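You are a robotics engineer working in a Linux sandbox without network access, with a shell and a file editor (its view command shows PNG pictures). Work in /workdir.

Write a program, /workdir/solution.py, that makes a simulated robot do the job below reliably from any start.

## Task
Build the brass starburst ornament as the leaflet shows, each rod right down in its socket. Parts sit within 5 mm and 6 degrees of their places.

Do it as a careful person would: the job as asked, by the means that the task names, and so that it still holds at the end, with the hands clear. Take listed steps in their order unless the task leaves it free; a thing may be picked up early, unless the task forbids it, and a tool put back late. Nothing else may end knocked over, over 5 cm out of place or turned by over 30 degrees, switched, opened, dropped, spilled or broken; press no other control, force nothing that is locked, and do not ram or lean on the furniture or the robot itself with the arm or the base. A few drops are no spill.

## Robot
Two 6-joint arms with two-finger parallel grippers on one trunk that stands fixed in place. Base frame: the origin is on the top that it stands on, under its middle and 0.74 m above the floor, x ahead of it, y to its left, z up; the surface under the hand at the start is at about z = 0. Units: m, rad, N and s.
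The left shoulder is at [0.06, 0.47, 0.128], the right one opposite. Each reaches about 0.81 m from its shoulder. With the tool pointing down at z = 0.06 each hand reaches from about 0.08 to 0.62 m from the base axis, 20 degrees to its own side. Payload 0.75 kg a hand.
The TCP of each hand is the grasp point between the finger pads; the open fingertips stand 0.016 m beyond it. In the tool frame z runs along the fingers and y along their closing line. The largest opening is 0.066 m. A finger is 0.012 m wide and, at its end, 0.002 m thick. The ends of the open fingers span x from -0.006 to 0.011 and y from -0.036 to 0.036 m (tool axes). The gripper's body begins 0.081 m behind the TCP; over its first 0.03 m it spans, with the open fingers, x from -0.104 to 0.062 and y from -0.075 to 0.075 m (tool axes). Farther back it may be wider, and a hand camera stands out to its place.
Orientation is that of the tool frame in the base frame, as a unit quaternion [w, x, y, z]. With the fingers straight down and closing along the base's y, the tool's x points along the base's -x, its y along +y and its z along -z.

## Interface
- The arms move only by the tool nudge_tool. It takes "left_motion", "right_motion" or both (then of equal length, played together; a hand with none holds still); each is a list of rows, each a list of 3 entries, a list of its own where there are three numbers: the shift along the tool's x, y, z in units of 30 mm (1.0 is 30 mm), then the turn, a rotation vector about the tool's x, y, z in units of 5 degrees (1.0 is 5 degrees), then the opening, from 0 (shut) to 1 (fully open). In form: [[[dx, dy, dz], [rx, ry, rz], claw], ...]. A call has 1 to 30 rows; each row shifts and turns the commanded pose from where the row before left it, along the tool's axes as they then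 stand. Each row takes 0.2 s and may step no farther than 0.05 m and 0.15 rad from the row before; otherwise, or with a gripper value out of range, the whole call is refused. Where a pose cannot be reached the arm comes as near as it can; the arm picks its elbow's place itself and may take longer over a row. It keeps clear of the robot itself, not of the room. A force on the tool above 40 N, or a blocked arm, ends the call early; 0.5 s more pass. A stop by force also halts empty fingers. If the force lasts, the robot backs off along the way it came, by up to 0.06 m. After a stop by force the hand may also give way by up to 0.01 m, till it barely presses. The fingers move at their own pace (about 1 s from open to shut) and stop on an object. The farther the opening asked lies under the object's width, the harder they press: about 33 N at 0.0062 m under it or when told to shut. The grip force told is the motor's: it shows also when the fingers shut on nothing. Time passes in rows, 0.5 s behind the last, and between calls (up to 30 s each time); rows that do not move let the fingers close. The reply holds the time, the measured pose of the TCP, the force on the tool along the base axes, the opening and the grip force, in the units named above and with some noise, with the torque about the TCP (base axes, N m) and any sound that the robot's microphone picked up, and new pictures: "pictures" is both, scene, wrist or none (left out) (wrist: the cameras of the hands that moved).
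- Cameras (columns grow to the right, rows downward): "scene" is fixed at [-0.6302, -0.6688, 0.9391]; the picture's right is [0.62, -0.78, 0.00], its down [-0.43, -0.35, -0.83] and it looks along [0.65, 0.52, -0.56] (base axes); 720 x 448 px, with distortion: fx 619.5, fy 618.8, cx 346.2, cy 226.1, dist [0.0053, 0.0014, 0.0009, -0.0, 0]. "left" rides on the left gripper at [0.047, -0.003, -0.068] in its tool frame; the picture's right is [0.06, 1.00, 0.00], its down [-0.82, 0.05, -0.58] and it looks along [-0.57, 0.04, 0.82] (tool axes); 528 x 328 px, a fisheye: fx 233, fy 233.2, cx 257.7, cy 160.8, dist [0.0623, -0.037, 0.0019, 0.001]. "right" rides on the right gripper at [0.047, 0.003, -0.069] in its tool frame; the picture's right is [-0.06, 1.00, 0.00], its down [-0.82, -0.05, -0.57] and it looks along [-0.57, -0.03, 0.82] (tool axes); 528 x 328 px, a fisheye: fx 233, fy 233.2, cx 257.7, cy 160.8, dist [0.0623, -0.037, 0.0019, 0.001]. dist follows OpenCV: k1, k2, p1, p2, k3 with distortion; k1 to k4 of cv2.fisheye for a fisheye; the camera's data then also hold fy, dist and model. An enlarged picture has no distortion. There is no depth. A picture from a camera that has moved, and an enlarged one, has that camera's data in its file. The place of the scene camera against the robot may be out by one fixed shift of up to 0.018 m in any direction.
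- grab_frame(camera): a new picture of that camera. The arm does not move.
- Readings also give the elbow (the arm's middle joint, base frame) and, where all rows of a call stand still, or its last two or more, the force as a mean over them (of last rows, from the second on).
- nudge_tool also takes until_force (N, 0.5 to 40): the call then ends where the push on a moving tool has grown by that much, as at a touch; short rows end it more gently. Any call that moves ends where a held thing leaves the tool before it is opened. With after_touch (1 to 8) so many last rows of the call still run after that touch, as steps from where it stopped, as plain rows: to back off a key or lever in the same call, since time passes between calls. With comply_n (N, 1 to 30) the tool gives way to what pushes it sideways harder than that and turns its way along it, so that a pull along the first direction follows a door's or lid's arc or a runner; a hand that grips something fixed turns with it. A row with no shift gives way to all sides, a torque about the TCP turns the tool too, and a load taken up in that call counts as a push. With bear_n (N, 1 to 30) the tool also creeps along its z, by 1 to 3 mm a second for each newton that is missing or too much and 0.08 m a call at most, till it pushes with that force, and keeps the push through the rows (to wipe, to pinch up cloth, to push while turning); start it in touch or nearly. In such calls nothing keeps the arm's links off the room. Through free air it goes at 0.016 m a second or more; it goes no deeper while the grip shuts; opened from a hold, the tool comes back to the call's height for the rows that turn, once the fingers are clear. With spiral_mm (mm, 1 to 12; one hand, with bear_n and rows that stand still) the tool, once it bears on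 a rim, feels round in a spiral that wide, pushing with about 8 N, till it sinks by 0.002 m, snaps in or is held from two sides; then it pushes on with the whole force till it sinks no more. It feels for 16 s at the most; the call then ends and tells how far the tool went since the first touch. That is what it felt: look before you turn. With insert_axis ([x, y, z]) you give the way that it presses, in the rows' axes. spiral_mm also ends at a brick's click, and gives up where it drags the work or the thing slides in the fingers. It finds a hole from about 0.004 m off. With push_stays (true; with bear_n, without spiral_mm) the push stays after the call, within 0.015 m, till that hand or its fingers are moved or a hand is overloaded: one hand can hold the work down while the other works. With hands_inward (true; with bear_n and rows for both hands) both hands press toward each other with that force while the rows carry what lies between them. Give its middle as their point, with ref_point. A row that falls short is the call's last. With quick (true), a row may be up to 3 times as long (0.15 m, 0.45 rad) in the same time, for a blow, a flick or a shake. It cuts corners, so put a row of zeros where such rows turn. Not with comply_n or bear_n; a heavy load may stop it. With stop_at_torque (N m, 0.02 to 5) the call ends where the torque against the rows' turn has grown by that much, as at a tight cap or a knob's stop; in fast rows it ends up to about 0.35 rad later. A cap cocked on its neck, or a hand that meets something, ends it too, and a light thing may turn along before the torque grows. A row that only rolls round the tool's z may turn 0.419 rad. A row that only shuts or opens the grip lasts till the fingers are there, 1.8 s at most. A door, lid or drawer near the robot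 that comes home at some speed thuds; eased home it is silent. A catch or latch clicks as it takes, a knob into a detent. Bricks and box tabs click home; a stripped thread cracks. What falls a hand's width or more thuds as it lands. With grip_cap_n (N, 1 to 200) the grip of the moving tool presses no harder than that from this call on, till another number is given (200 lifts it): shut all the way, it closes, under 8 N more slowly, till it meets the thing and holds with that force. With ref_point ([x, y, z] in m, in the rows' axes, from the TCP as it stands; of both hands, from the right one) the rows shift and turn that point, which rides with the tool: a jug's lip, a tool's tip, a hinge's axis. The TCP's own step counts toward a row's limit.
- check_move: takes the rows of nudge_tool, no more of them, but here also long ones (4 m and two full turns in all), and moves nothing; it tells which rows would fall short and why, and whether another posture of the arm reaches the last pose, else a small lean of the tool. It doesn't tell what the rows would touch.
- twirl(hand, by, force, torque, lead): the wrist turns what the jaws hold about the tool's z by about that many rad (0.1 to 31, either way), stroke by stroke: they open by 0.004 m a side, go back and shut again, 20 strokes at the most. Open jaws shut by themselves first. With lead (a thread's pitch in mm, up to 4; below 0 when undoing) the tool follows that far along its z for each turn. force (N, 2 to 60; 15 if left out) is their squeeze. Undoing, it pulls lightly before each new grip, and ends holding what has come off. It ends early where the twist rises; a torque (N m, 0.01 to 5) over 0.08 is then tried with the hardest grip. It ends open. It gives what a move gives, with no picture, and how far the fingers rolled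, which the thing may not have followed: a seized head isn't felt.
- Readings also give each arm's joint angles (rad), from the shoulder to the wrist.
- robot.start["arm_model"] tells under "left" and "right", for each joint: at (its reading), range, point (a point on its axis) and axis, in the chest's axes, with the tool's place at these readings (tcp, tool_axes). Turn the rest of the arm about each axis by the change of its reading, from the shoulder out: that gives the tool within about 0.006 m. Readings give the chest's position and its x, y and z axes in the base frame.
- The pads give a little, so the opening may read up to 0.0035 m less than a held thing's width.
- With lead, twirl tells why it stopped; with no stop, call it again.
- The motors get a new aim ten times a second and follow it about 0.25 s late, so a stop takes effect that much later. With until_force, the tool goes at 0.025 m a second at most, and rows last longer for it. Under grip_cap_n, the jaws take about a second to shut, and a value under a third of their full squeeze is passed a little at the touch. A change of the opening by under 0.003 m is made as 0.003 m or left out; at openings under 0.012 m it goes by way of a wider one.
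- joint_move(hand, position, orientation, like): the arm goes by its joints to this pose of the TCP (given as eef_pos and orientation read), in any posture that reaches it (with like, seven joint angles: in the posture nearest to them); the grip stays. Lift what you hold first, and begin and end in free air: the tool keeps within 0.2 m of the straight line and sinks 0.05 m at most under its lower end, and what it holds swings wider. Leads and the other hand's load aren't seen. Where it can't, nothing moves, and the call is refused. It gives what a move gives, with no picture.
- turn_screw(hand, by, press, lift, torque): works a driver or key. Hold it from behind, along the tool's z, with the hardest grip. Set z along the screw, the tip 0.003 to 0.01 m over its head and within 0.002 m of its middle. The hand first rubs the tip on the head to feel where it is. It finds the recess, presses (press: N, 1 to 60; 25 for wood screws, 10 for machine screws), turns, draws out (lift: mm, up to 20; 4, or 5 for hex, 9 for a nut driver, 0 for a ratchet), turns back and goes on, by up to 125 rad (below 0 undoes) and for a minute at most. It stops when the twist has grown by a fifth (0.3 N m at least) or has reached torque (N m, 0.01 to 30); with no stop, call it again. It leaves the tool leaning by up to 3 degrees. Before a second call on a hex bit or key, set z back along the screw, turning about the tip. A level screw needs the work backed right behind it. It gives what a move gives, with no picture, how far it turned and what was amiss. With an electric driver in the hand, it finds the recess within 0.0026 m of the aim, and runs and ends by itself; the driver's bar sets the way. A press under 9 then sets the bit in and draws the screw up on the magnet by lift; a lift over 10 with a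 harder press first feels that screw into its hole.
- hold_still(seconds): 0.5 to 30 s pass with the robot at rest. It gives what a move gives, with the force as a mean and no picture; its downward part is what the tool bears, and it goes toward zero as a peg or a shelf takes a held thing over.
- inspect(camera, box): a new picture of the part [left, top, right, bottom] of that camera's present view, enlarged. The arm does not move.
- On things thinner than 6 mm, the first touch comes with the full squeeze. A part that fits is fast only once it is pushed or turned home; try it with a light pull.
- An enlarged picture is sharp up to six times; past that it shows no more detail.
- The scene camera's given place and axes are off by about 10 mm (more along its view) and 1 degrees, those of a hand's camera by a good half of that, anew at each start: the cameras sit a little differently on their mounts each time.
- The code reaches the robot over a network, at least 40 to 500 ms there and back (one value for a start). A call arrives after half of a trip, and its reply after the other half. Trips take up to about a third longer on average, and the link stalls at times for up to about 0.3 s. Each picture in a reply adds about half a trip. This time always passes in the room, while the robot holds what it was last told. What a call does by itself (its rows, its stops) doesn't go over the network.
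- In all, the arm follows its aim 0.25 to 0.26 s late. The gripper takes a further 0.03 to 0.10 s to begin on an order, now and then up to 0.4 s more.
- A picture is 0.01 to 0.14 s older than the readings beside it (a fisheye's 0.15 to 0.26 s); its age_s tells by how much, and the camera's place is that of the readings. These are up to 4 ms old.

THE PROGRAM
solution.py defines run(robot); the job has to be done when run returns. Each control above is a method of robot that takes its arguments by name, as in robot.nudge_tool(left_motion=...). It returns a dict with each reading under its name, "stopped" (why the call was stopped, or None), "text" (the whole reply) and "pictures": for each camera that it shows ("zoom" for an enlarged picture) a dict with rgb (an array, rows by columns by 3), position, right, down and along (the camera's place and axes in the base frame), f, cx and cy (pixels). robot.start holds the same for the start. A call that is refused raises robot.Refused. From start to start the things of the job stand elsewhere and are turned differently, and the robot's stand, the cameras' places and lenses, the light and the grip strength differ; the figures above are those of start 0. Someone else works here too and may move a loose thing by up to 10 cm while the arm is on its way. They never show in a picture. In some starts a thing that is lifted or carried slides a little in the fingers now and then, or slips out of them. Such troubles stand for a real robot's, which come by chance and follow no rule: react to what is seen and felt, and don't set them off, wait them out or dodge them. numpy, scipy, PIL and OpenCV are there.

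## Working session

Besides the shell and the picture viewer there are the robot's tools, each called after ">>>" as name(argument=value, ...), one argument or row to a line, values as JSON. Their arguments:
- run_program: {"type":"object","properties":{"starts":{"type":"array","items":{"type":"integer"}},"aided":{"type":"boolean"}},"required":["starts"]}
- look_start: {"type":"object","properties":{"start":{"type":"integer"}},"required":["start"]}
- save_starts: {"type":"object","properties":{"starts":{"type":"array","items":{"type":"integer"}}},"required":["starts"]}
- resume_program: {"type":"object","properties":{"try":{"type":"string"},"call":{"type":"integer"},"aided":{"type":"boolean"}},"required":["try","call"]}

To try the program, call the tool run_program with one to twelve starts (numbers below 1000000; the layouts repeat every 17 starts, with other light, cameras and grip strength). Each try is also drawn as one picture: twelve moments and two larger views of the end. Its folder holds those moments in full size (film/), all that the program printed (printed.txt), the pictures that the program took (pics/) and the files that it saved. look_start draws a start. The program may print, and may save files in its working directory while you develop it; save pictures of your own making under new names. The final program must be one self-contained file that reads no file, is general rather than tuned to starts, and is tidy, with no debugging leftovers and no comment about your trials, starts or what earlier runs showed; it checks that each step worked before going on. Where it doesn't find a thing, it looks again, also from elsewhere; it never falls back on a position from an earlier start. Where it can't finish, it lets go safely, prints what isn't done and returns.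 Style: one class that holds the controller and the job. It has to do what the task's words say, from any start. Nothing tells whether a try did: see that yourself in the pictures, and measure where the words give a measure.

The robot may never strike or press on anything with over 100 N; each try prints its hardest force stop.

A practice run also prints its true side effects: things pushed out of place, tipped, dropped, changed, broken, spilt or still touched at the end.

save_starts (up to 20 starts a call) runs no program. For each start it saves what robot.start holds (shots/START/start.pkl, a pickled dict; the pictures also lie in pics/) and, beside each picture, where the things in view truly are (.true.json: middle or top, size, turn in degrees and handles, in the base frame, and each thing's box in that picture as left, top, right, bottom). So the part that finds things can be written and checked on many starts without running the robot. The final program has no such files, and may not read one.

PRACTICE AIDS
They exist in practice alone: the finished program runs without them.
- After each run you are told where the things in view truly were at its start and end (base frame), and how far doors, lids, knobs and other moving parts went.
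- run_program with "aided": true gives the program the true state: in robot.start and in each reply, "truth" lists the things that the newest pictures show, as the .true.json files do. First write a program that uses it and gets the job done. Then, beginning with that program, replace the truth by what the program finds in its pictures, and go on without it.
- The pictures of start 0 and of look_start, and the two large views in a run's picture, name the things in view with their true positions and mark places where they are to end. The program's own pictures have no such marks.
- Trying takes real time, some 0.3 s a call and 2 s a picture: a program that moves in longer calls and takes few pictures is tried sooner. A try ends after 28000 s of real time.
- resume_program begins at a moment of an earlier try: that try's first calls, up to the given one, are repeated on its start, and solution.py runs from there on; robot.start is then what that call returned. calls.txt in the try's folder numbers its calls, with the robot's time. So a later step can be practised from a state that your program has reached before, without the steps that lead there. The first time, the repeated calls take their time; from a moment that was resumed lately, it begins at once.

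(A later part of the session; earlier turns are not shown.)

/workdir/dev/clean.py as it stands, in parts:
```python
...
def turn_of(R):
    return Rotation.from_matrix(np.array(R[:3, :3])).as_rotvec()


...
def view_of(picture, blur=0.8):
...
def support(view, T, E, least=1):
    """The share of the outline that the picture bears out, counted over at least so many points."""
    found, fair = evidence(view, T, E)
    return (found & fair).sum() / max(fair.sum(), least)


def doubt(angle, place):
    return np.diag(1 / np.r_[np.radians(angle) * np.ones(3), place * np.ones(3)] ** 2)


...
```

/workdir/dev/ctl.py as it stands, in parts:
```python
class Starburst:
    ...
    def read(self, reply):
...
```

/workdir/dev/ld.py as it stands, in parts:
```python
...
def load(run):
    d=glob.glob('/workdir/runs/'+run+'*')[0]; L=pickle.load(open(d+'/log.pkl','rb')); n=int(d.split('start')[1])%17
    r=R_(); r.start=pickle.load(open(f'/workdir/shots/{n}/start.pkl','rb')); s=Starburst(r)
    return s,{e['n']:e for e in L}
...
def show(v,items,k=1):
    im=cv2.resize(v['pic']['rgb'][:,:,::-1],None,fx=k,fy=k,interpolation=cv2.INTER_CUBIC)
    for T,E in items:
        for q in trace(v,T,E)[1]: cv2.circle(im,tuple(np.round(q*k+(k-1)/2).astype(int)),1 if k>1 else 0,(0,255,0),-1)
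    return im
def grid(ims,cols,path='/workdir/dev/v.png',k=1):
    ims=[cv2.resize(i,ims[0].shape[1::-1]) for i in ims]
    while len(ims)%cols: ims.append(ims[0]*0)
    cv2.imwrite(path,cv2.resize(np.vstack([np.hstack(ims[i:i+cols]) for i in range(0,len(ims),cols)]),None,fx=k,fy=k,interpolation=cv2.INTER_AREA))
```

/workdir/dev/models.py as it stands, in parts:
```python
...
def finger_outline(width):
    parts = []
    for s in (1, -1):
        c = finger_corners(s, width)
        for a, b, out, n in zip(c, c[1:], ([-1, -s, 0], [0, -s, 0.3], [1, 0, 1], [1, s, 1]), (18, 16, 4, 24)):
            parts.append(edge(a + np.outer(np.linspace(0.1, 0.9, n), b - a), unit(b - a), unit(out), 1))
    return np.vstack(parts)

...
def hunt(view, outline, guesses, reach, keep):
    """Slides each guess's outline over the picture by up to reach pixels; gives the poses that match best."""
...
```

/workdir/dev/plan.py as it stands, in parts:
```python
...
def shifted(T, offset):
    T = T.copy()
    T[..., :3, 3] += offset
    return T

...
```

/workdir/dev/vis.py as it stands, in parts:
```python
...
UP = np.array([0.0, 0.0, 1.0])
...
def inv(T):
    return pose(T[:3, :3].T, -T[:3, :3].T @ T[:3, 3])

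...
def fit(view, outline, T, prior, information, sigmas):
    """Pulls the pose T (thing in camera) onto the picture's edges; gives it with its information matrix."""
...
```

```bash
cd /workdir/dev; sed -n 330,620p job.py; cat hooks.py exp2.py ld.py
```

```text
                self.glide(hand, grasp @ pose(p=-back * UP))
            self.settle(hand, grasp @ pose(p=-back * UP), GRIP_POINT, 0.0007, tries=4 if flat else 8)
            if flat:
                self.glide(hand, grasp @ pose(p=0.0007 * UP), 0.002)
            self.note("left", (apply(inv(self.tool(hand)), grasp[:3, 3])) * 1000, self.force[hand])
            self.set_claw(hand, 0.0)
            self.note("width", self.width[hand], self.force[hand])
            if not -0.004 < self.width[hand] - girth(grip) < 0.0025:
                raise RuntimeError("the fingers missed the rod")
        except RuntimeError:
            self.claw[hand] = opening
            self.glide(hand, grasp @ pose(p=-0.045 * UP), 0.004)
            raise
        self.held[hand], self.fallen = (swung(inv(self.tool(hand)) @ seen, 0), rod.kind), None
        self.glide(hand, shifted(self.tool(hand), lift_of(rod, seen)), 0.005)

    def move_to_open(self, rod):
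        """Takes a rod that lies awkwardly by whatever part the fingers can get at, and lays it where there is room."""
        grips = [grip_of(slant, TIP_GRIP_POINT, station) for slant in ODD_SLANTS
                 for station in (HEAD_LENGTH / 2, *np.arange(0.034, rod.shown - 0.012, 0.012)[:20 * (abs(slant) > 60)])]
        holds = [(hand, grip) for hand in hands_for(rod) for grip in grips
                 if gaps(BODY[:, :3], BODY[:, 3], rod_capsules(grip, rod.kind)).min() > 0.008]
        hand, grip = min(holds, key=lambda hold: self.grasp(hold[0], rod, hold[1])[0])
        self.pick(hand, rod, grip)
        self.lay_down(hand)

    def see_held(self, hand, swing):
        """Measures how the rod lies in the fingers, where it may have swung by so many degrees. Tells if that worked."""
        (before, kind), mount = self.held[hand], self.mount[hand]
        length, limits = LENGTH[kind], swung(before, np.radians([-swing - 7, 0, swing + 7]))
        view = self.zoom(hand, apply(self.tool(hand), [apply(T, UP * s) for T in limits for s in (0, length)]), 22)
        whole, fits = self.rod_edges(hand, kind, length), [(-1, before)]

        def upper(T, share=0.6):
            E = whole(T)
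            return E[E[:, 2] <= max(share * length, HEAD_LENGTH)]

        for start in swung(before, np.radians(np.arange(-swing, swing + 1, 10))):
            _, rough = self.fit_rod(view, upper, inv(mount) @ start, doubt(2, 0.002), 60 if swing else 0)
            for clearness, grip in likely_tips(view, mount, mount @ rough, kind):
                T, _ = fit(view, whole, inv(mount) @ grip, inv(mount) @ grip, doubt(1, 0.0015), (3, 2, 1.5, 1.5, 1.5))
                # The farther the tip is from where it was, the plainer the picture has to show it.
                moved = np.linalg.norm(apply(inv(before) @ mount @ T, UP * length)[:2])
                needed = np.interp(moved, (0.0015, 0.003, 0.008, 0.02), (0.7, 0.9, 0.9, 1.1))
                fits.append((support(view, T, upper(T, 0), 25) + 0.4 * min(clearness / 3, 1) - needed, swung(mount @ T, 0)))
        score, grip = max(fits, key=lambda f: f[0])
        self.note("held", score, swing, apply(grip, UP * 0.011) * 1000, np.degrees([slant_of(grip), grip[1, 2]]), "tipmove", apply(inv(before) @ grip, UP * length)[:2] * 1000, self.width[hand], [(round(float(f[0]), 2), round(float(np.degrees(slant_of(f[1]))), 1)) for f in sorted(fits, key=lambda f: -f[0])[1:3]], view=view, items=[(inv(mount) @ grip, whole(inv(mount) @ grip))])
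        if score > 0:
            self.held[hand] = grip, kind
        return score > 0

    def confirm_held(self, hand):
        """Checks that the rod has not slid since it was measured, and takes in its sideways lean."""
        (grip, kind), mount = self.held[hand], self.mount[hand]
        view = self.zoom(hand, apply(self.tool(hand) @ grip, np.outer([0, LENGTH[kind]], UP)), 22)
        whole = self.rod_edges(hand, kind, LENGTH[kind])

        def outline(T):
            E = whole(T)
            return E[E[:, 2] < LENGTH[kind] - 0.004]

        T = inv(mount) @ grip
        lean = np.r_[T[:3, 0], 0, 0, 0]
        information = np.linalg.inv(np.linalg.inv(doubt(0.03, 0.0001)) + np.outer(lean, lean) * 0.02 ** 2)
        T, _ = fit(view, outline, T, T, information, (4, 3, 2, 1.5, 1.5))
        E = outline(T)
        swings = [slant_of(other) - slant_of(grip) for _, other in likely_tips(view, mount, mount @ T, kind)]
        self.note("confirm", support(view, T, E[E[:, 2] <= HEAD_LENGTH]), np.degrees(swings), (apply(mount @ T, UP * LENGTH[kind]) - apply(grip, UP * LENGTH[kind])) * 1000, view=view, items=[(T, E)])
        if support(view, T, E[E[:, 2] <= HEAD_LENGTH]) < 0.3 or min(np.abs(swings), default=1) > np.radians(0.4):
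            return False
        self.held[hand] = swung(mount @ T, 0), kind
        return True

    def lay_down(self, hand):
        """Lays the held rod on a free part of the table: its far end touches first, then trails until all is down."""
        grip, kind = self.held[hand]
        slant = slant_of(grip)
        level = np.clip(slant, *np.radians((-118, -58) if slant < 0.1 else (66, 118)))
        flat = swung(grip, level - slant, station_of(grip))
        height = LENGTH[kind] * np.sin(min(abs(level - slant) + 0.2, np.pi / 2)) + 0.02
        rods = np.array([lying(kind, np.array([x, y * SIDE[hand]]), heading) for x in np.arange(0.12, 0.5, 0.04)
                         for y in np.arange(-0.12, 0.25, 0.04) for heading in np.arange(12) * np.pi / 6])
        ends = shifted(rods @ pose(spin(2, np.pi * (level > 0))) @ inv(flat), 0.005 * UP)
        run = 1.4 * height * rods[:, :3, 2] * [1, 1, 0] * np.sign(np.cos(slant))
        ramp = np.array([shifted(ends, k * (run + height * UP)) for k in (1, 0.5, 0)] + [shifted(ends, run)])
        q, spare = self.joints(hand, ramp)
        spheres = np.vstack([hand_spheres(NEAR_OPENING), rod_spheres(flat, kind)])
        gap = self.clearance(hand, q, spheres, self.obstacles(hand), True).min(0)
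        room = gaps(rods[:, :3, 3], 0, self.obstacles(hand, arms=False))
        cost = steep(0.02 - spare[:3].min(0)) + steep(0.02 - gap) - 10 * np.minimum(room, 0.12)
        best = min(np.argsort(cost)[:120:4], key=lambda i: cost[i] + min(self.way(
            Rod(kind=kind, pose=rods[i], shown=LENGTH[kind], rest="table"), self.target, self.filled)[0], TOO_TIGHT))
        self.note("LAY", hand, np.degrees([slant, level]), rods[best][:3, 3], rods[best][:3, 2], spare[:3, best], gap[best], room[best])
        self.travel(hand, ramp[0, best])
        self.glide(hand, ends[best], 0.005)
        self.set_claw(hand, NEAR_OPENING)
        self.held[hand], self.fallen = None, apply(rods[best], UP * 0.05)
        self.glide(hand, shifted(self.tool(hand), 0.06 * UP))

    # Setting a rod

    def gate(self, hand, hover, axis):
        """A roomy pose near the hover pose that shows the whole hub, and the rod's tip clear of it."""
        S, (grip, kind), n = self.stand(), self.held[hand], 3000
        spread = self.random.uniform(0, 1, (n, 1))
        poses = np.tile(hover, (n, 1, 1))
        poses[:, :3, :3] = turn(0.45 * spread * self.random.normal(size=(n, 3))) @ hover[:3, :3]
        poses[:, :3, 3] += 0.02 * (axis + UP) + (0.03 + 0.04 * spread) * self.random.normal(size=(n, 3))
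        q, spare = self.joints(hand, poses)
        gap = self.clearance(hand, q, self.load(hand), self.obstacles(hand))
        cameras = poses @ self.mount[hand]
        hub = np.einsum("nij,ni->nj", cameras[:, :3, :3], S[:3, 3] - cameras[:, :3, 3])
        px = project(self.lens[hand], hub)
        sight = unit(apply(inv(self.mount[hand]) @ grip, UP * LENGTH[kind]))
        cost = (np.linalg.norm((q - self.joints(hand, hover)[0]) * [2, 2, 2, 1, 1, 0.5], axis=1)
                + 1000 * np.maximum(0.004 - spare, 0) + 150 * np.maximum(0.03 - gap, 0)
                + 0.05 * np.maximum(abs(px - [self.lens[hand]["cx"], 75]) - [130, 35], 0).sum(1)
                + 50 * np.maximum(0.05 - np.linalg.norm(np.cross(hub, sight), axis=1), 0))
        best = np.argmin(cost)
        self.note("gate", cost[best], spare[best], gap[best], px[best], np.linalg.norm(np.cross(hub[best], sight)))
        return poses[best]

    def feed(self, hand, hole, lead):
        """Brings the held rod's tip into a hole (origin in its mouth, z outward) and down to its floor, or out again.

        The first stroke is aimed aside by lead. Gives whether the rod is down, and how far that stroke went astray.
        """
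        (grip, kind), trim, depth = self.held[hand], self.trim[hand], MOUTH - SEAT
        axis, tip = hole[:3, 2], apply(grip, UP * LENGTH[kind])
        flush = pose(frame(-axis, (self.tool(hand) @ grip)[:3, 0]), hole[:3, 3] + axis * LENGTH[kind]) @ inv(grip)
        down, strays = False, []

        def tip_place():
            self.note("  tip", apply(inv(hole) @ self.tool(hand), tip) * 1000, self.force[hand] @ axis)
            return apply(inv(hole) @ self.tool(hand), tip)

        def lower(goals, step, enough, aside, lead=0):
            for goal in goals:
                self.glide(hand, shifted(flush, axis * goal + lead), step)
                x, y, z = tip_place()
                strays.append(hole[:3, :2] @ [x, y])
                if np.hypot(x, y) > aside:
                    return False
                if z < enough:
                    return True
            return z < enough + 0.0018

        try:
            self.settle(hand, shifted(flush, axis * 0.007), tip, 0.0015, grip[:3, 2])
            off = self.settle(hand, shifted(flush, axis * 0.0035), tip, 0.0006, grip[:3, 2], 14)
            self.note("  off", off * 1000, apply(inv(hole) @ self.tool(hand), tip) * 1000, "lead", lead @ hole[:3, :2] * 1000)
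            if off < 0.0013 and lower((-0.004, -0.006, -0.008, -0.01), 0.002, -0.0045, 0.0025, lead):
                lower((-depth / 2, 0.004 - depth), 0.003, -depth, 0.004)
                down = lower(-depth - np.array([0.002, 0.0035, 0.005]), 0.003, 0.0012 - depth, 0.004)
        finally:
            self.note("feed", down)
            if not down:
                self.trim[hand] = trim
                self.glide(hand, shifted(self.tool(hand), axis * max(HOVER - tip_place()[2], 0.003)), 0.004)
        return down, strays[0] if strays else np.zeros(3)

    def insert(self, hand):
        """Sets the held rod in its socket and lets go. Tells whether it got that far."""
        kind, misses, lead = self.held[hand][1], 0, np.zeros(3)
        for _ in range(7):
            ways = {i: self.approach(hand, i, self.held[hand][0], self.filled) for i in self.empty(kind)}
            socket = self.target = min(ways, key=lambda i: ways[i][0] + 20 * (i != self.target))
            self.note("INSERT", hand, socket, self.approach(hand, socket, self.held[hand][0], self.filled)[0], *self.last[:2])
            if ways[socket][0] > TOO_TIGHT:
                return False
            self.travel(hand, self.gate(hand, ways[socket][1], self.stand()[:3, :3] @ AXES[socket]))
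            if self.see_stand(hand) is None and self.see_stand(hand, 25) is None:
                self.stand_moved = True
                raise RuntimeError("the stand is not where it was")
            if not (self.see_held(hand, 0) or self.see_held(hand, 30)):
                continue
            cost, hover = self.approach(hand, socket, self.held[hand][0], self.filled)
            if cost > TOO_TIGHT:
                continue
            self.travel(hand, hover)
            S = self.see_stand(hand, reach=0)
            if S is None or not self.confirm_held(hand):
                continue
            hole = S @ pose(frame(AXES[socket]), AXES[socket] * MOUTH)
            down, stray = self.feed(hand, hole @ pose(p=0.0013 * (misses > 2) * ring(UP, 4)[misses % 4]), lead)
            if down:
                self.release(hand, S, socket)
                return True
            misses, lead = misses + 1, np.clip(lead - 0.6 * stray, -0.002, 0.002)
        return False

    def release(self, hand, S, socket):
        """Lets go of a rod in its socket, draws back and looks whether it has stayed down."""
        self.set_claw(hand, NEAR_OPENING)
        self.held[hand] = None
        self.filled.add(socket)
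        self.glide(hand, shifted(self.tool(hand), S[:3, :3] @ AXES[socket] * 0.032))
        view = self.zoom(hand, apply(S, [seated(socket)[:3, 3], AXES[socket] * MOUTH]), 28)
        lift = self.see_socket(hand, view, S, socket, 0.35)
        if lift is None or lift > 0.007:
            self.review()

    # The job

    def prepare(self):
        """Parks the arms, calibrates their cameras and joints, and finds the stand, the leaflet and the rods."""
        for hand in SIDE:
            T = self.home(hand)
            x, y, z, w = Rotation.from_matrix(T[:3, :3]).as_quat()
            reply = self.read(self.robot.joint_move(hand=hand, position=T[:3, 3].tolist(), orientation=[w, x, y, z],
                                                    like=np.insert(backward(hand, T)[0], 2, 0).tolist()))
            self.command[hand] = forward(hand, self.q[hand]) if reply["stopped"] else T
        for hand in SIDE:
            self.calibrate_camera(hand)
        self.working = "left"
        self.find_stand("left")
        for hand in SIDE:
            self.take_turn(hand)
            self.calibrate_arm(hand)
            if hand == "left":
                self.find_leaflet(hand)
            self.survey(hand, 2)
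        self.prepared = True
        self.note("state", self.state * 1000)

    def step(self):
        """Does whatever is due next. Tells whether anything was."""
        hand = self.working
        kind = next((kind for kind in LENGTH if self.empty(kind)), None)
        if self.vain_searches == SEARCHES:
            return False
        if not self.prepared:
            self.prepare()
        elif self.has_lost(hand):
            self.held[hand], self.fallen = None, apply(self.tool(hand) @ self.held[hand][0], UP * 0.05)
            self.note("LOST", self.fallen, self.width[hand], view=self.glance("scene")[0])
        elif self.stand_moved:
            free = "left" if hand == "right" else "right"
            self.take_turn(free)
            try:
                self.find_stand(free)
            finally:
                self.take_turn(hand)
        elif self.held[hand]:
            if self.width[hand] < 0.01 or self.held[hand][1] != kind or not self.insert(hand):
                self.lay_down(hand)
                raise RuntimeError("the rod would not go in as it was held")
        elif kind and self.lacking(kind):
            self.restock(kind)
        elif kind:
            rod, self.target = self.choose(kind)
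            cost, hand, grip, hover = self.way(rod, self.target, self.filled)
            if rod.rest == "table" and cost > AWKWARD:
                self.move_to_open(rod)
                raise RuntimeError("a fallen rod had to be moved into the open first")
            self.pick(hand, rod, grip, self.joints(hand, hover)[0])
            self.see_held(hand, 0)
        elif not self.reviewed:
            self.review()
        else:
            return False
        return True

    def persist(self, task, tries):
        """Repeats a task until it has nothing left to do, or has failed so many times."""
        for _ in range(tries):
            try:
                while task():
                    pass
                return
            except (RuntimeError, self.robot.Refused) as trouble:
                print("Setback:", trouble)
                self.note("TROUBLE", trouble)
                self.read(self.robot.hold_still(seconds=0.5))

    def withdraw(self):
        """Lays down whatever is still held, and parks the working hand."""
        hand = self.working
        if self.held[hand] and not self.has_lost(hand):
            self.lay_down(hand)
        self.held[hand], self.claw[hand] = None, FULL_OPENING
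        self.travel(hand, self.home(hand))

    def build(self):
        self.persist(self.step, SETBACKS)
        self.persist(self.withdraw, 4)
        missing = [f"{len(self.empty(kind))} {kind}-tipped" for kind in LENGTH if self.empty(kind)]
        print(f"Not done: {', '.join(missing)} rod(s) not set." if missing else "Done: all 13 rods are set.")

import sys, pickle, time, traceback
np.set_printoptions(precision=2, suppress=True, linewidth=220)
_view_of = view_of
def view_of(picture, *a):
    v = _view_of(picture, *a); v['pic'] = picture; return v

class Dev(Starburst):
    def __init__(self, robot):
        self.log = []; self.moves = []; self.n = 0; self.file = open('notes.txt', 'w'); self.t0 = time.time()
        super().__init__(robot)
    def read(self, reply):
        self.now = reply.get('time_s'); self.truth = reply.get('truth')
        if 'sound' in reply.get('text', '') or 'hear' in reply.get('text', ''): self.note('SOUND', [l for l in reply['text'].split('\n') if 'sound' in l or 'hear' in l])
        if reply.get('stopped'): self.note('STOPPED', reply['stopped'])
        return super().read(reply)
    def note(self, *words, view=None, items=()):
        tag = ''
        if view is not None:
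            self.n += 1; tag = f'#{self.n}'
            im = np.ascontiguousarray(view['pic']['rgb'][:, :, ::-1]).copy()
            for T, E in items:
                if len(E):
                    for q in trace(view, T, E)[1]: cv2.circle(im, tuple(int(c) for c in np.round(np.clip(q, -9, 999))), 0, (0, 255, 0), -1)
            cv2.putText(im, f'{tag} {words[0]}', (4, 16), 0, .55, (0, 0, 255), 1, 16)
            cv2.imwrite(f'o{self.n:03d}.jpg', im, [1, 93])
            self.log.append(dict(n=self.n, words=words, pic={k: (v if k != 'rgb' else cv2.imencode('.png', v)[1]) for k, v in view['pic'].items()}, items=[T for T, E in items], **self.snapshot()))
        print(f'{self.now:.0f}', tag, *[round(float(w), 4 if abs(w) < .1 else 2) if isinstance(w, (float, np.floating)) else w for w in words], file=self.file, flush=True)
    def play(self, hand, poses, **o):
        q0 = self.q[hand].copy(); r = super().play(hand, poses, **o)
        self.moves.append((self.now, hand, q0, backward(hand, np.array(poses))[0], self.q[hand].copy(), self.force[hand], self.trim[hand].copy(), bool(self.held[hand]), sys._getframe(2).f_code.co_name)); return r
    def snapshot(self):
        return pickle.loads(pickle.dumps({k: v for k, v in self.__dict__.items() if k in ('q', 'width', 'force', 'command', 'trim', 'claw', 'mount', 'state', 'covariance', 'stand_known', 'boxes', 'stock', 'held', 'filled', 'sites', 'working', 'target', 'fallen', 'prepared', 'reviewed', 'stand_moved', 'vain_searches')}))
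    def save(self):
        pickle.dump(self.log, open('log.pkl', 'wb')); pickle.dump(self.moves, open('moves.pkl', 'wb')); print('real', round(time.time() - self.t0), 'cpu', round(time.process_time()))

def run(robot):
    job = Dev(robot)
    try: experiment(job)
    except Exception: print(traceback.format_exc(),file=job.file,flush=True); print(traceback.format_exc()[-100:])
    job.save()
def experiment(s): s.build()
import pickle,json,glob,itertools,time,sys
exec(''.join(open('/workdir/dev/'+f).read() for f in('vis.py','kin.py','models.py','plan.py','ctl.py','job.py')))
np.set_printoptions(precision=2,suppress=True,linewidth=220)
class R_: pass
def load(run):
    d=glob.glob('/workdir/runs/'+run+'*')[0]; L=pickle.load(open(d+'/log.pkl','rb')); n=int(d.split('start')[1])%17
    r=R_(); r.start=pickle.load(open(f'/workdir/shots/{n}/start.pkl','rb')); s=Starburst(r)
    return s,{e['n']:e for e in L}
def restore(s,e):
    s.__dict__.update(pickle.loads(pickle.dumps({k:v for k,v in e.items() if k not in('n','words','pic','items')})))
    p=dict(e['pic']); p['rgb']=cv2.imdecode(p['rgb'],1); v=view_of(p); v['pic']=p; return v
def show(v,items,k=1):
    im=cv2.resize(v['pic']['rgb'][:,:,::-1],None,fx=k,fy=k,interpolation=cv2.INTER_CUBIC)
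    for T,E in items:
        for q in trace(v,T,E)[1]: cv2.circle(im,tuple(np.round(q*k+(k-1)/2).astype(int)),1 if k>1 else 0,(0,255,0),-1)
    return im
def grid(ims,cols,path='/workdir/dev/v.png',k=1):
    ims=[cv2.resize(i,ims[0].shape[1::-1]) for i in ims]
    while len(ims)%cols: ims.append(ims[0]*0)
    cv2.imwrite(path,cv2.resize(np.vstack([np.hstack(ims[i:i+cols]) for i in range(0,len(ims),cols)]),None,fx=k,fy=k,interpolation=cv2.INTER_AREA))
```

```bash
cd /workdir/dev; cat plan.py; head -30 ../runs/019_start8/notes.txt | cut -c1-200; ls ../runs/019_start8/pics | head -30
```

```text
JOINT_LOW = np.array([-3.0, -1.7, 0.3, -2.6, 0.25, -2.95])
JOINT_HIGH = np.array([3.0, 1.18, 3.0, 2.6, 2.16, 2.95])
FULL_SPAN = 0.601
FULL_OPENING, NEAR_OPENING = 0.066, 0.032
GRIP_POINT, TIP_GRIP_POINT = np.array([0.003, 0.0, 0.004]), np.array([0.0055, 0.0, 0.01])
ROOM_LOW, ROOM_HIGH = np.array([-0.3, -0.68, 0.0]), np.array([0.68, 0.555, 1.0])
LEAFLET_SIZE = np.array([0.42, 0.325])
LEAFLET_LEAN = np.radians(54.5)

def capsule(a, b, radius):
    return np.r_[a, b, radius][None]

def rod_capsules(T, kind):
    return np.r_[capsule(apply(T, UP * 0.005), apply(T, UP * (HEAD_LENGTH - 0.005)), HEAD_R + 0.0005),
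                 capsule(T[:3, 3], apply(T, UP * LENGTH[kind]), SHAFT_R)]

MAST = np.r_[capsule([0, 0, 0], [0, 0, 0.06], 0.052), capsule([0.005, 0, 0.08], [-0.18, 0, 0.59], 0.024),
             capsule([-0.16, 0, 0.66], [-0.08, 0, 0.68], 0.09)]
BODY = np.array([[x, y, -0.101, 0.022] for x in (-0.025, 0.01, 0.043) for y in (-0.056, -0.028, 0, 0.028, 0.056)]
                + [[x, y, z, 0.024] for x in (-0.055, -0.088) for y in (-0.012, 0.012) for z in (-0.104, -0.135)]
                + [[0.047, 0, -0.072, 0.016], [0, 0, -0.135, 0.04], [0, 0, -0.17, 0.04], [0, 0, -0.205, 0.045]])
FINGER = np.array([[0.004, 0.002, 0.011, 0.007], [0.003, 0.004, 0.0, 0.01], [0.003, 0.007, -0.015, 0.014],
                   [0.003, 0.012, -0.035, 0.019], [0.003, 0.018, -0.058, 0.025]])

def hand_spheres(width):
    return np.vstack([BODY] + [(FINGER + [0, width / 2, 0, 0]) * [1, s, 1, 1] for s in (1, -1)])

def rod_spheres(T, kind):
    stations = np.r_[0.006, 0.016, np.linspace(0.026, LENGTH[kind] - SHAFT_R, 13)]
    return np.c_[apply(T, np.outer(stations, UP)), np.where(stations < HEAD_LENGTH, HEAD_R, SHAFT_R) + 0.0005]

def gaps(centres, radii, capsules):
    """Smallest gap between each sphere and the capsules."""
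    A, D = capsules[:, :3], capsules[:, 3:6] - capsules[:, :3]
    square = (D * D).sum(1) + 1e-12
    along = centres @ D.T - (A * D).sum(1)
    t = np.clip(along / square, 0, 1)
    apart = (centres * centres).sum(-1)[..., None] - 2 * centres @ A.T + (A * A).sum(1) - 2 * t * along + t * t * square
    return (np.sqrt(np.maximum(apart, 0)) - capsules[:, 6]).min(-1) - radii

def grip_of(slant, point=GRIP_POINT, station=HEAD_LENGTH / 2):
    """A rod's pose in the tool when it is held so far from its head's end, slanting so far to the camera's side."""
    R = spin(1, np.radians(slant))
    return pose(R, point - R[:, 2] * station)

def station_of(grip):
    """How far from its head's end the fingers take the rod."""
    return apply(inv(grip), TIP_GRIP_POINT)[2]

def girth(grip):
    return 2 * (HEAD_R if station_of(grip) < HEAD_LENGTH + 0.004 else SHAFT_R)

def opening_for(rod, grip):
    return girth(grip) + (0.008 if is_flat(rod) else 0.012) if rod.rest == "table" else NEAR_OPENING

def is_flat(rod):
    return rod.rest == "table" and abs(rod.pose[2, 2]) < 0.6

def lift_of(rod, T):
    """The first move with a rod that has been taken at this pose."""
    return -0.05 * T[:3, 2] if rod.rest != "table" else 0.05 * UP if is_flat(rod) else 0.012 * UP

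def hands_for(rod):
    return [hand for hand in SIDE if rod.pose[1, 3] * SIDE[hand] > -0.2]

def box_gaps(centres, radii, place, half):
    out = abs(apply(inv(place), centres)) - half
    return np.linalg.norm(np.maximum(out, 0), axis=-1) + np.minimum(out.max(-1), 0) - radii

def shifted(T, offset):
    T = T.copy()
    T[..., :3, 3] += offset
    return T

def between(A, B, step=0.01):
    w = turn_of(inv(A) @ B)
    n = int(np.ceil(max(np.linalg.norm(B[:3, 3] - A[:3, 3]) / step, np.linalg.norm(w) / (4 * step), 1)))
    return np.array([pose(A[:3, :3] @ turn(w * t), A[:3, 3] * (1 - t) + B[:3, 3] * t) for t in np.arange(1, n + 1) / n])

def top_view(view, camera, xs, ys, height):
    """The picture's log colours laid out on a level grid at this height, and where the grid is in view."""
    X = np.stack([*np.meshgrid(xs, ys, indexing="ij"), np.full((len(xs), len(ys)), height)], -1)
    Y = apply(inv(camera), X)
    px = project(view, Y)
    return sample(view["log"], px), in_view(view, px) & (Y[..., 2] > 0.5 * np.linalg.norm(Y, axis=-1))

def streaks(view, camera, place, solids, boxes):
    """Thin yellow streaks round a place, where these things hide nothing: the eye, middle and direction of each."""
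    steps, eye, height = np.arange(-0.14, 0.14, 0.001), camera[:3, 3], place[2] + 0.005
    colours, valid = top_view(view, camera, place[0] + steps, place[1] + steps, height)
    yellow = cv2.GaussianBlur(colours[..., 1] - colours[..., 2], (0, 0), 1)
    ridge = cv2.morphologyEx(yellow, cv2.MORPH_TOPHAT, cv2.getStructuringElement(cv2.MORPH_ELLIPSE, (17, 17)))
    X = np.stack([*np.meshgrid(place[0] + steps, place[1] + steps, indexing="ij"), np.full(valid.shape, height)], -1)
    ground = eye + (X - eye) * eye[2] / (eye[2] - height)
    valid &= np.array([~ray_hits(row, eye, solids).any(1) for row in ground])
    for box in boxes:
        valid &= box_gaps(ground, 0, *box) > -0.008
    ridge = np.float32(0.3 * np.tanh(ridge / 0.3) * valid * (X[..., 0] < 0.6))
    directions, t, scores = spin(2, np.radians(np.arange(0, 180, 1.5)))[..., 0], np.arange(-32, 33), []
    for direction in directions:
        line = np.zeros((65, 65), np.float32)
        np.add.at(line, tuple(np.round(32 + np.outer(direction[:2], t)).astype(int)), 1 / 65)
        scores.append(cv2.filter2D(ridge, -1, line, borderType=cv2.BORDER_CONSTANT))
    strength, best = np.max(scores, 0), np.argmax(scores, 0)
    return [(eye, X[i, j], directions[best[i, j]]) for i, j in peaks(strength - 0.085, 81, 3)]

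def crossings(first, second, length):
    """The poses that a rod can have if it makes these two streaks, seen from different places."""
    normals = [unit(np.cross(middle - eye, direction)) for eye, middle, direction in (first, second)]
    axis, eye, ray = np.cross(*normals), first[0], first[1] - first[0]
    if np.linalg.norm(axis) < 0.2:
        return []
    point = eye + ray * (normals[1] @ (second[0] - eye)) / (normals[1] @ ray)
    poses = [pose(frame(sense * axis), point - sense * unit(axis) * station)
             for sense in (1, -1) for station in np.arange(0.01, length, 0.004)]
    return [T for T in poses if -0.02 < apply(T, np.outer([0, length], UP))[:, 2].min() < 0.2]

def fit_jointly(sights, T):
    """Pulls a pose (base frame) onto the edges in several pictures at once."""
    for sigmas in ((6, 4), (3, 2), (1.5, 1.5)):
        spread = np.linalg.inv(doubt(4, 0.008))
        for sight in sights:
            back, B = inv(sight.camera), np.kron(np.eye(2), sight.camera[:3, :3])
            seen, H = fit(sight.view, sight.outline, back @ T, back @ T, B.T @ np.linalg.inv(spread) @ B, sigmas)
            T, spread = sight.camera @ seen, B @ np.linalg.inv(H) @ B.T + np.linalg.inv(doubt(0.8, 0.002))
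    return T

def likeness(sight, T):
    """How well one picture bears out a rod at about this pose (base frame), its head counting most."""
    T = inv(sight.camera) @ T
    T, _ = fit(sight.view, sight.outline, T, T, doubt(0.8, 0.003), (5, 4, 3, 2, 1.5, 1.5))
    E = sight.outline(T)
    head = E[:, 2] <= HEAD_LENGTH
    return 0.6 * support(sight.view, T, E[head], 60) + 0.4 * support(sight.view, T, E[~head], 60)

def triangulate(sights, length, known):
    """The rod that the newest picture and an earlier one agree on best: the second best likeness, and its pose."""
    new = sights[-1]
    guesses = [inv(new.camera) @ T for streak in new.streaks for sight in sights[:-1] for other in sight.streaks
               for T in crossings(streak, other, length)]
    guesses = [T for T in guesses if T[2, 3] > 0.03]
    starts = [new.camera @ T for T in hunt(new.view, new.outline, guesses, 6, 10)]
    fits = [fit_jointly(sights[::-1], T) for T in starts + known]
    return max(((sorted(likeness(sight, T) for sight in sights)[-2], T) for T in fits), key=lambda f: f[0], default=(0, None))

def peaks(score, spacing, count):
    top = (score >= cv2.dilate(score, np.ones((spacing, spacing), np.uint8))) & (score > 0)
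    return np.argwhere(top)[np.argsort(-score[top])][:count]

ROLLS = np.array([pose(spin(2, a)) for a in np.arange(24) * np.pi / 12])
# A held rod's tip shows either beyond the fingertips or, slanting far the other way, in the gap between the fingers.
SLANTS = {"gold": (0, 6, 12, 16, -56, -62), "black": (0, 6, 12, 16, 20, -56, -62), "white": (0, 6, 12, 18, 24, -56, -62)}
LYING_SLANTS = (-56, -62, -68, -76)
ODD_SLANTS = (-175, -160, -140, -118, -104, -90, -76, -62, 0, 25, 45, 66, 78, 90, 104, 118)
HOVER = 0.01
AWKWARD, TOO_TIGHT, HOPELESS = 25, 60, 150
SETBACKS, SEARCHES = 20, 3

def steep(excess):
    """A cost that is 1 where a margin is just kept, and grows quickly beyond."""
    return np.exp(np.minimum(excess / 0.005, 20))
15  mount left 0.88 [ 42.6   -8.48 -61.2 ]
16  mount right 0.93 [ 42.89  -0.65 -71.16]
16  candidate [0.21 0.1  0.1 ]
20 #1 first 0.79
22 #2 stand left 0.76 [ 0.74 -0.88 -0.06] [-0.11 -0.01 -0.04]
34 #3 stand left 0.74 [15.19 12.72  9.63] [2.65 0.05 2.58]
51 #4 stand left 0.76 [-0.25  2.32 -0.73] [-0.38  0.92  0.91]
69 #5 stand left 0.75 [ -0.76 -10.41  12.78] [-0.7  -2.08 -0.02]
89 #6 leaflet left 0.43 [0.44 0.34 0.13] -104.0
89 #7 leaflet left 0.43 [0.44 0.34 0.13] -104.0
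100 #8 spot left g0.80@0.284,0.307 b0.72@0.267,0.198 b0.75@0.216,0.262 w1.00@0.292,0.362 w1.00@0.225,0.316 w0.95@0.275,0.252
106 #9 spot left g0.87@0.287,0.310 b0.97@0.236,0.374 b0.82@0.271,0.200 b0.85@0.220,0.264 w0.95@0.294,0.365 w0.93@0.278,0.255 w0.99@0.227,0.318
106  stock left ['white', 'white', 'black', 'white', 'gold', 'black', 'black']
118 #10 stand right 0.28 [ 0.03 -1.57  0.93] [-0.2   0.6  -0.54]
129 #11 stand right 0.28 [24.67 16.76  1.97] [ 1.46 -2.13  4.43]
143 #12 stand right 0.27 [ 14.78 -14.15  31.05] [-0.05  0.04 -4.16]
153 #13 stand right 0.24 [35.25  4.54 -1.33] [-1.27  2.22 -7.34]
153  TROUBLE the right camera did not see the stand
169  mount left 0.84 [ 46.47  -5.44 -72.83]
171  mount right 0.94 [ 42.88  -0.34 -71.13]
171  candidate [0.21 0.11 0.1 ]
174 #14 first 0.27
174  candidate [0.27 0.33 0.1 ]
177 #15 first 0.31
177  candidate [ 0.21 -0.01  0.1 ]
181 #16 first 0.22
181  candidate [0.18 0.08 0.1 ]
185 #17 first 0.75
188 #18 stand left 0.75 [ 0.76 -2.08  7.83] [ 0.35 -0.51  0.16]
202 #19 stand left 0.75 [ -3.31 -11.09   9.  ] [ 0.17 -0.1  -0.1 ]
000_left.json
000_left.png
000_right.json
000_right.png
000_scene.json
000_scene.png
004_zoom.json
004_zoom.png
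007_zoom.json
007_zoom.png
010_zoom.json
010_zoom.png
014_zoom.json
014_zoom.png
016_zoom.json
016_zoom.png
017_scene.json
017_scene.png
018_left.json
018_left.png
019_right.json
019_right.png
021_zoom.json
021_zoom.png
023_zoom.json
023_zoom.png
029_zoom.json
029_zoom.png
035_zoom.json
035_zoom.png
```

```bash
cd /workdir/dev; python3 -c "
import cv2,numpy as np
ims=[cv2.imread('../runs/019_start8/pics/%03d_zoom.png'%i) for i in (4,7,10,14,16)]
print([None if i is None else i.shape for i in ims])
ims=[cv2.resize(i,(520,520)) for i in ims if i is not None]
while len(ims)%3: ims.append(ims[0]*0)
cv2.imwrite('v.png',np.vstack([np.hstack(ims[i:i+3]) for i in range(0,len(ims),3)]))
"
```

```text
[(528, 528, 3), (528, 528, 3), (528, 528, 3), (528, 528, 3), (528, 528, 3)]
```

View /workdir/dev/v.png

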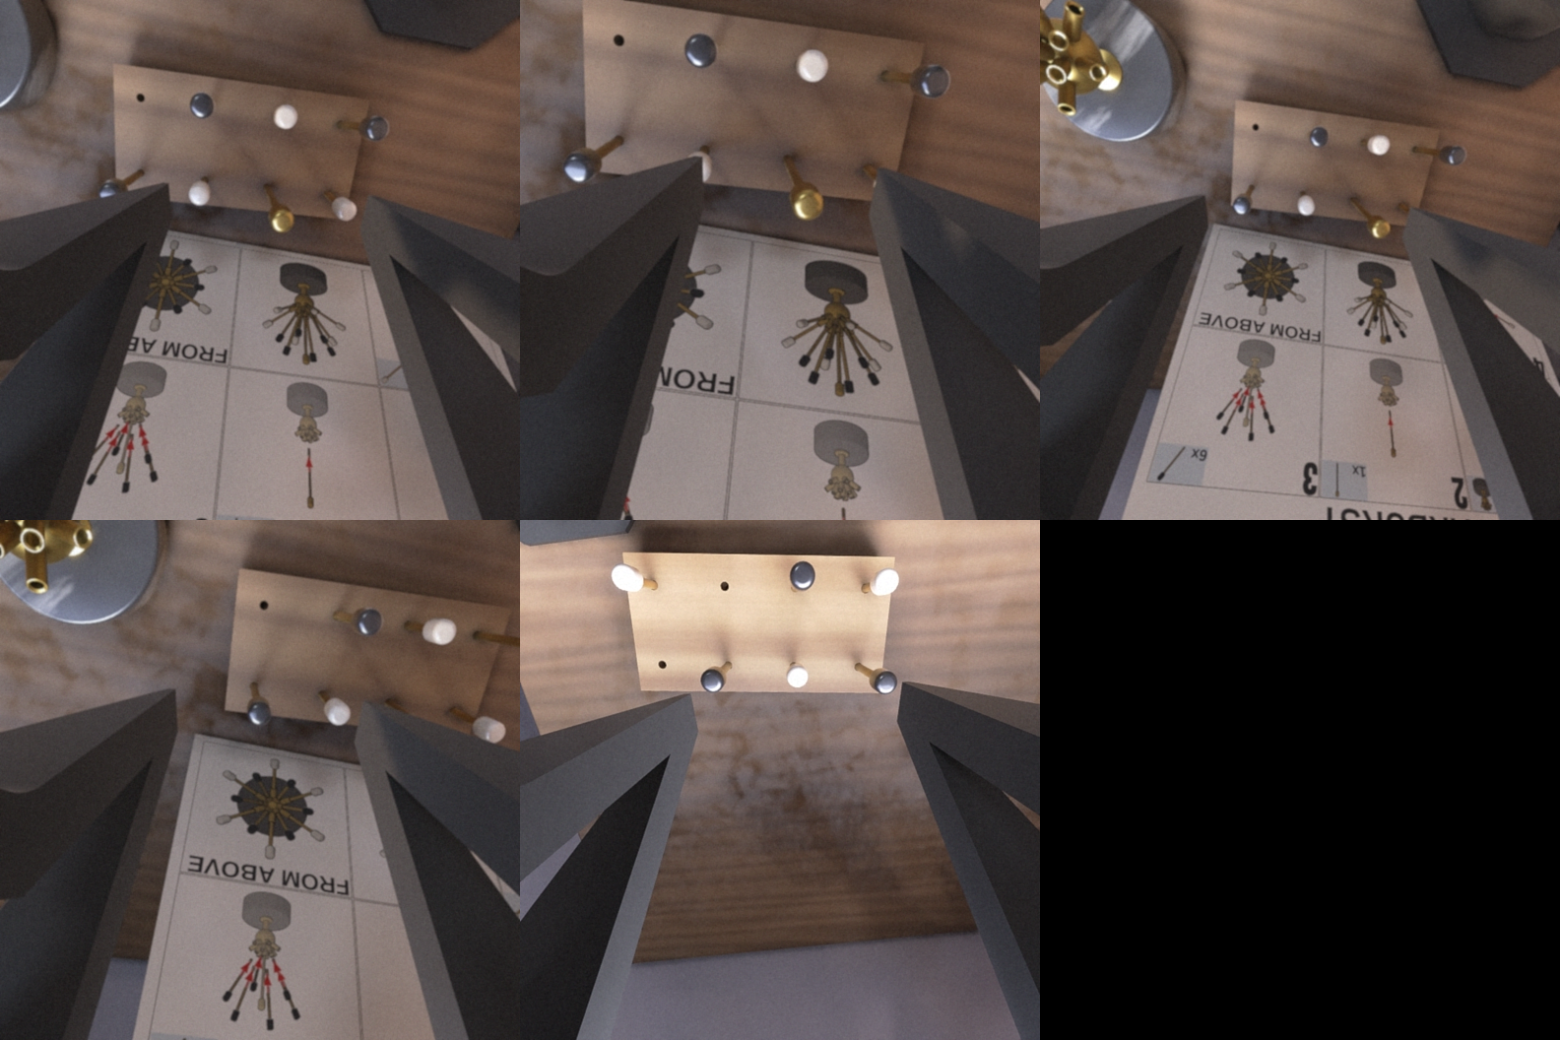

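```bash
cd /workdir/dev; cat ../runs/019_start8/pics/004_zoom.json | head -50; head -20 ../runs/019_start8/calls.txt | cut -c1-200; grep -h " mount " ../runs/0[01]*/notes.txt | awk '{$1="";print}' | sort | uniq | awk 'NR%3==0' | head -60
```

```text
{"position": [0.2404, 0.3144, 0.3814], "right": [-0.0553, 0.9981, 0.0259], "down": [0.9201, 0.0408, 0.3894], "along": [0.3876, 0.0454, -0.9207], "f": 383.5, "cx": 261.4, "cy": 279.8, "age_s": 0.196}1 1.2 s joint_move
2 3.2 s joint_move
3 4.7 s nudge_tool
4 4.9 s inspect
5 6.6 s nudge_tool
6 6.8 s inspect
7 9.0 s nudge_tool
8 10.7 s nudge_tool
9 10.9 s inspect
10 13.1 s nudge_tool
11 14.6 s nudge_tool
12 14.8 s inspect
13 16.5 s nudge_tool
14 16.7 s inspect
15 17.2 s grab_frame
16 17.5 s grab_frame
17 17.8 s grab_frame
18 19.8 s nudge_tool
19 20.0 s inspect
20 22.0 s nudge_tool
 mount left 0.83 [ 46.43 -5.52 -73.17]
 mount left 0.83 [ 46.74 -6.2 -73.73]
 mount left 0.84 [ 46.38 -5.87 -73.17]
 mount left 0.84 [ 46.44 -5.59 -73.17]
 mount left 0.84 [ 46.47 -5.44 -72.83]
 mount left 0.84 [ 46.74 -6.01 -73.82]
 mount left 0.86 [ 46.45 -5.94 -73.21]
 mount left 0.9 [ 48.56 -5.8 -69.15]
 mount left 0.9 [ 53.76 -4.08 -76.82]
 mount left 0.91 [ 53.73 -4.04 -76.77]
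 mount left 0.92 [ 50. -3.17 -72.61]
 mount left 0.94 [ 46.37 0.63 -70.98]
 mount left 0.95 [ 39.48 0.63 -50.63]
 mount left 0.97 [ 50.51 -0.71 -68.51]
 mount left 0.98 [ 36.76 -4.61 -62.9 ]
 mount left 0.99 [ 47.79 -4.19 -65.95]
 mount left 0.99 [ 49.35 -7.17 -69.42]
 mount right 0.91 [ 41.83 0.02 -60.92]
 mount right 0.92 [ 42.8 0.44 -71.11]
 mount right 0.92 [ 42.86 0.25 -71.15]
 mount right 0.93 [ 42.81 0.43 -71.13]
 mount right 0.93 [ 42.83 0.34 -71.09]
 mount right 0.94 [ 42.84 0.08 -71.18]
 mount right 0.94 [ 42.88 -0.34 -71.13]
 mount right 0.94 [ 45.92 4.78 -66.85]
 mount right 0.95 [ 42.87 -0.01 -71.14]
 mount right 0.97 [ 45.3 -4.94 -59.62]
 mount right 0.98 [ 55.16 2.21 -78.99]
 mount right 0.99 [ 55.16 2.22 -78.98]
 mount right 1.0 [ 45.61 5.58 -69.6 ]
 mount right 1.0 [ 47.16 0.15 -69.21]
 mount right 1.0 [ 47.9 6.31 -64.34]
 mount right 1.0 [ 50.18 -0.5 -71.6 ]
 mount right 1.0 [ 52.05 4.74 -71.42]
 mount right 1.0 [ 53.83 3.67 -65.11]
```

```bash
cd /workdir/dev; cat > cam.py <<'EOF'
exec(open('ld.py').read())
run='019_start8'
s,L=load(run)
def pic(run,n):
    d=json.load(open(f'/workdir/runs/{run}/pics/{n:03d}_zoom.json')); d['rgb']=cv2.imread(f'/workdir/runs/{run}/pics/{n:03d}_zoom.png')[:,:,::-1]
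    v=view_of(d); v['pic']=d; return v
given=inv(s.mount['left']); print(s.mount['left'][:3,3]*1000)
views=[(pic(run,n),finger_outline(w)) for n,w in((4,.05),(7,.033),(10,.06),(14,.04))]
ims=[]
for view,E in views:
    guesses=[shifted(given,UP*d) for d in np.arange(-.03,.031,.003)]
    res=[]
    for T in hunt(view,lambda T:E,guesses,110,8):
        T,_=fit(view,lambda T:E,T,given,doubt(.4,.008),(5,4,3,2,2,1.5,1.5))
        res.append((support(view,T,E),T))
        print(round(res[-1][0],2),inv(T)[:3,3]*1000,np.degrees(turn_of(T@inv(given))),[round(support(v,T,e),2) for v,e in views])
    T=max(res,key=lambda r:r[0])[1]
    ims.append(show(view,[(T,E)],2)); print()
grid(ims,2,k=.75)
EOF
python3 cam.py
```

```text
[ 46.8   -2.94 -68.86]
0.69 [ 46.89  -5.29 -73.28] [ 0.07 -0.06  0.14] [np.float64(0.69), np.float64(0.72), np.float64(0.84), np.float64(0.78)]
0.68 [ 48.48  -4.36 -77.98] [ 0.08  0.02 -0.37] [np.float64(0.68), np.float64(0.39), np.float64(0.65), np.float64(0.59)]
0.69 [ 46.89  -5.29 -73.28] [ 0.07 -0.06  0.14] [np.float64(0.69), np.float64(0.72), np.float64(0.84), np.float64(0.78)]
0.68 [ 48.48  -4.36 -77.98] [ 0.08  0.02 -0.37] [np.float64(0.68), np.float64(0.4), np.float64(0.65), np.float64(0.58)]
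0.68 [ 42.26  -8.16 -60.45] [-0.13 -0.44  1.44] [np.float64(0.68), np.float64(0.26), np.float64(0.55), np.float64(0.29)]
0.55 [ 51.52  -7.24 -88.64] [-0.07 -0.06  0.87] [np.float64(0.55), np.float64(0.33), np.float64(0.42), np.float64(0.31)]
0.67 [ 42.26  -8.16 -60.45] [-0.13 -0.44  1.44] [np.float64(0.67), np.float64(0.27), np.float64(0.55), np.float64(0.28)]
0.55 [ 51.52  -7.24 -88.64] [-0.07 -0.06  0.87] [np.float64(0.55), np.float64(0.33), np.float64(0.42), np.float64(0.31)]

0.73 [ 46.6   -5.44 -72.88] [-0.01 -0.16  0.16] [np.float64(0.69), np.float64(0.73), np.float64(0.85), np.float64(0.77)]
0.73 [ 46.6   -5.44 -72.88] [-0.01 -0.16  0.16] [np.float64(0.69), np.float64(0.73), np.float64(0.85), np.float64(0.77)]
0.73 [ 46.6   -5.44 -72.88] [-0.01 -0.16  0.16] [np.float64(0.69), np.float64(0.73), np.float64(0.85), np.float64(0.77)]
0.59 [ 43.3   -2.81 -62.88] [ 0.06  0.29 -0.87] [np.float64(0.29), np.float64(0.59), np.float64(0.31), np.float64(0.35)]
0.59 [ 43.3   -2.81 -62.88] [ 0.06  0.29 -0.87] [np.float64(0.29), np.float64(0.59), np.float64(0.31), np.float64(0.35)]
0.73 [ 46.6   -5.44 -72.88] [-0.01 -0.16  0.16] [np.float64(0.69), np.float64(0.73), np.float64(0.85), np.float64(0.77)]
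0.59 [ 43.3   -2.81 -62.88] [ 0.06  0.29 -0.86] [np.float64(0.29), np.float64(0.59), np.float64(0.31), np.float64(0.36)]
0.67 [ 49.7   -4.28 -82.23] [-0.12  0.05 -0.75] [np.float64(0.37), np.float64(0.67), np.float64(0.26), np.float64(0.48)]

0.84 [ 46.8   -5.33 -73.39] [-0.   -0.12  0.13] [np.float64(0.69), np.float64(0.7), np.float64(0.84), np.float64(0.77)]
0.84 [ 46.8   -5.33 -73.39] [-0.   -0.12  0.13] [np.float64(0.69), np.float64(0.7), np.float64(0.84), np.float64(0.77)]
0.48 [ 71.78   2.8  -86.68] [ 0.03 -0.06  0.21] [np.float64(0.15), np.float64(0.19), np.float64(0.48), np.float64(0.24)]
0.48 [ 71.78   2.8  -86.68] [ 0.03 -0.06  0.21] [np.float64(0.15), np.float64(0.19), np.float64(0.48), np.float64(0.24)]
0.88 [ 42.66  -8.5  -61.34] [-0.09 -0.36  1.35] [np.float64(0.37), np.float64(0.14), np.float64(0.88), np.float64(0.19)]
0.79 [ 49.25  -3.47 -80.65] [ 0.06  0.02 -0.6 ] [np.float64(0.52), np.float64(0.26), np.float64(0.79), np.float64(0.17)]
0.84 [ 46.8   -5.33 -73.39] [-0.   -0.12  0.13] [np.float64(0.69), np.float64(0.7), np.float64(0.84), np.float64(0.77)]
0.84 [ 46.8   -5.33 -73.39] [-0.   -0.12  0.13] [np.float64(0.69), np.float64(0.7), np.float64(0.84), np.float64(0.77)]

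0.78 [ 46.9   -5.43 -73.27] [ 0.09 -0.15  0.1 ] [np.float64(0.69), np.float64(0.71), np.float64(0.84), np.float64(0.78)]
0.68 [ 42.15  -6.72 -61.31] [0.12 0.19 0.13] [np.float64(0.38), np.float64(0.37), np.float64(0.18), np.float64(0.68)]
0.73 [ 48.92  -4.51 -79.6 ] [-0.01 -0.06 -0.53] [np.float64(0.58), np.float64(0.55), np.float64(0.29), np.float64(0.73)]
0.78 [ 46.9   -5.43 -73.27] [ 0.09 -0.15  0.1 ] [np.float64(0.69), np.float64(0.71), np.float64(0.84), np.float64(0.78)]
0.78 [ 46.9   -5.43 -73.27] [ 0.09 -0.15  0.1 ] [np.float64(0.69), np.float64(0.71), np.float64(0.84), np.float64(0.78)]
0.73 [ 48.92  -4.51 -79.6 ] [-0.02 -0.06 -0.53] [np.float64(0.58), np.float64(0.55), np.float64(0.29), np.float64(0.73)]
0.78 [ 46.9   -5.43 -73.27] [ 0.09 -0.15  0.1 ] [np.float64(0.69), np.float64(0.71), np.float64(0.84), np.float64(0.78)]
0.68 [ 42.15  -6.72 -61.31] [0.12 0.19 0.13] [np.float64(0.38), np.float64(0.37), np.float64(0.18), np.float64(0.68)]
```

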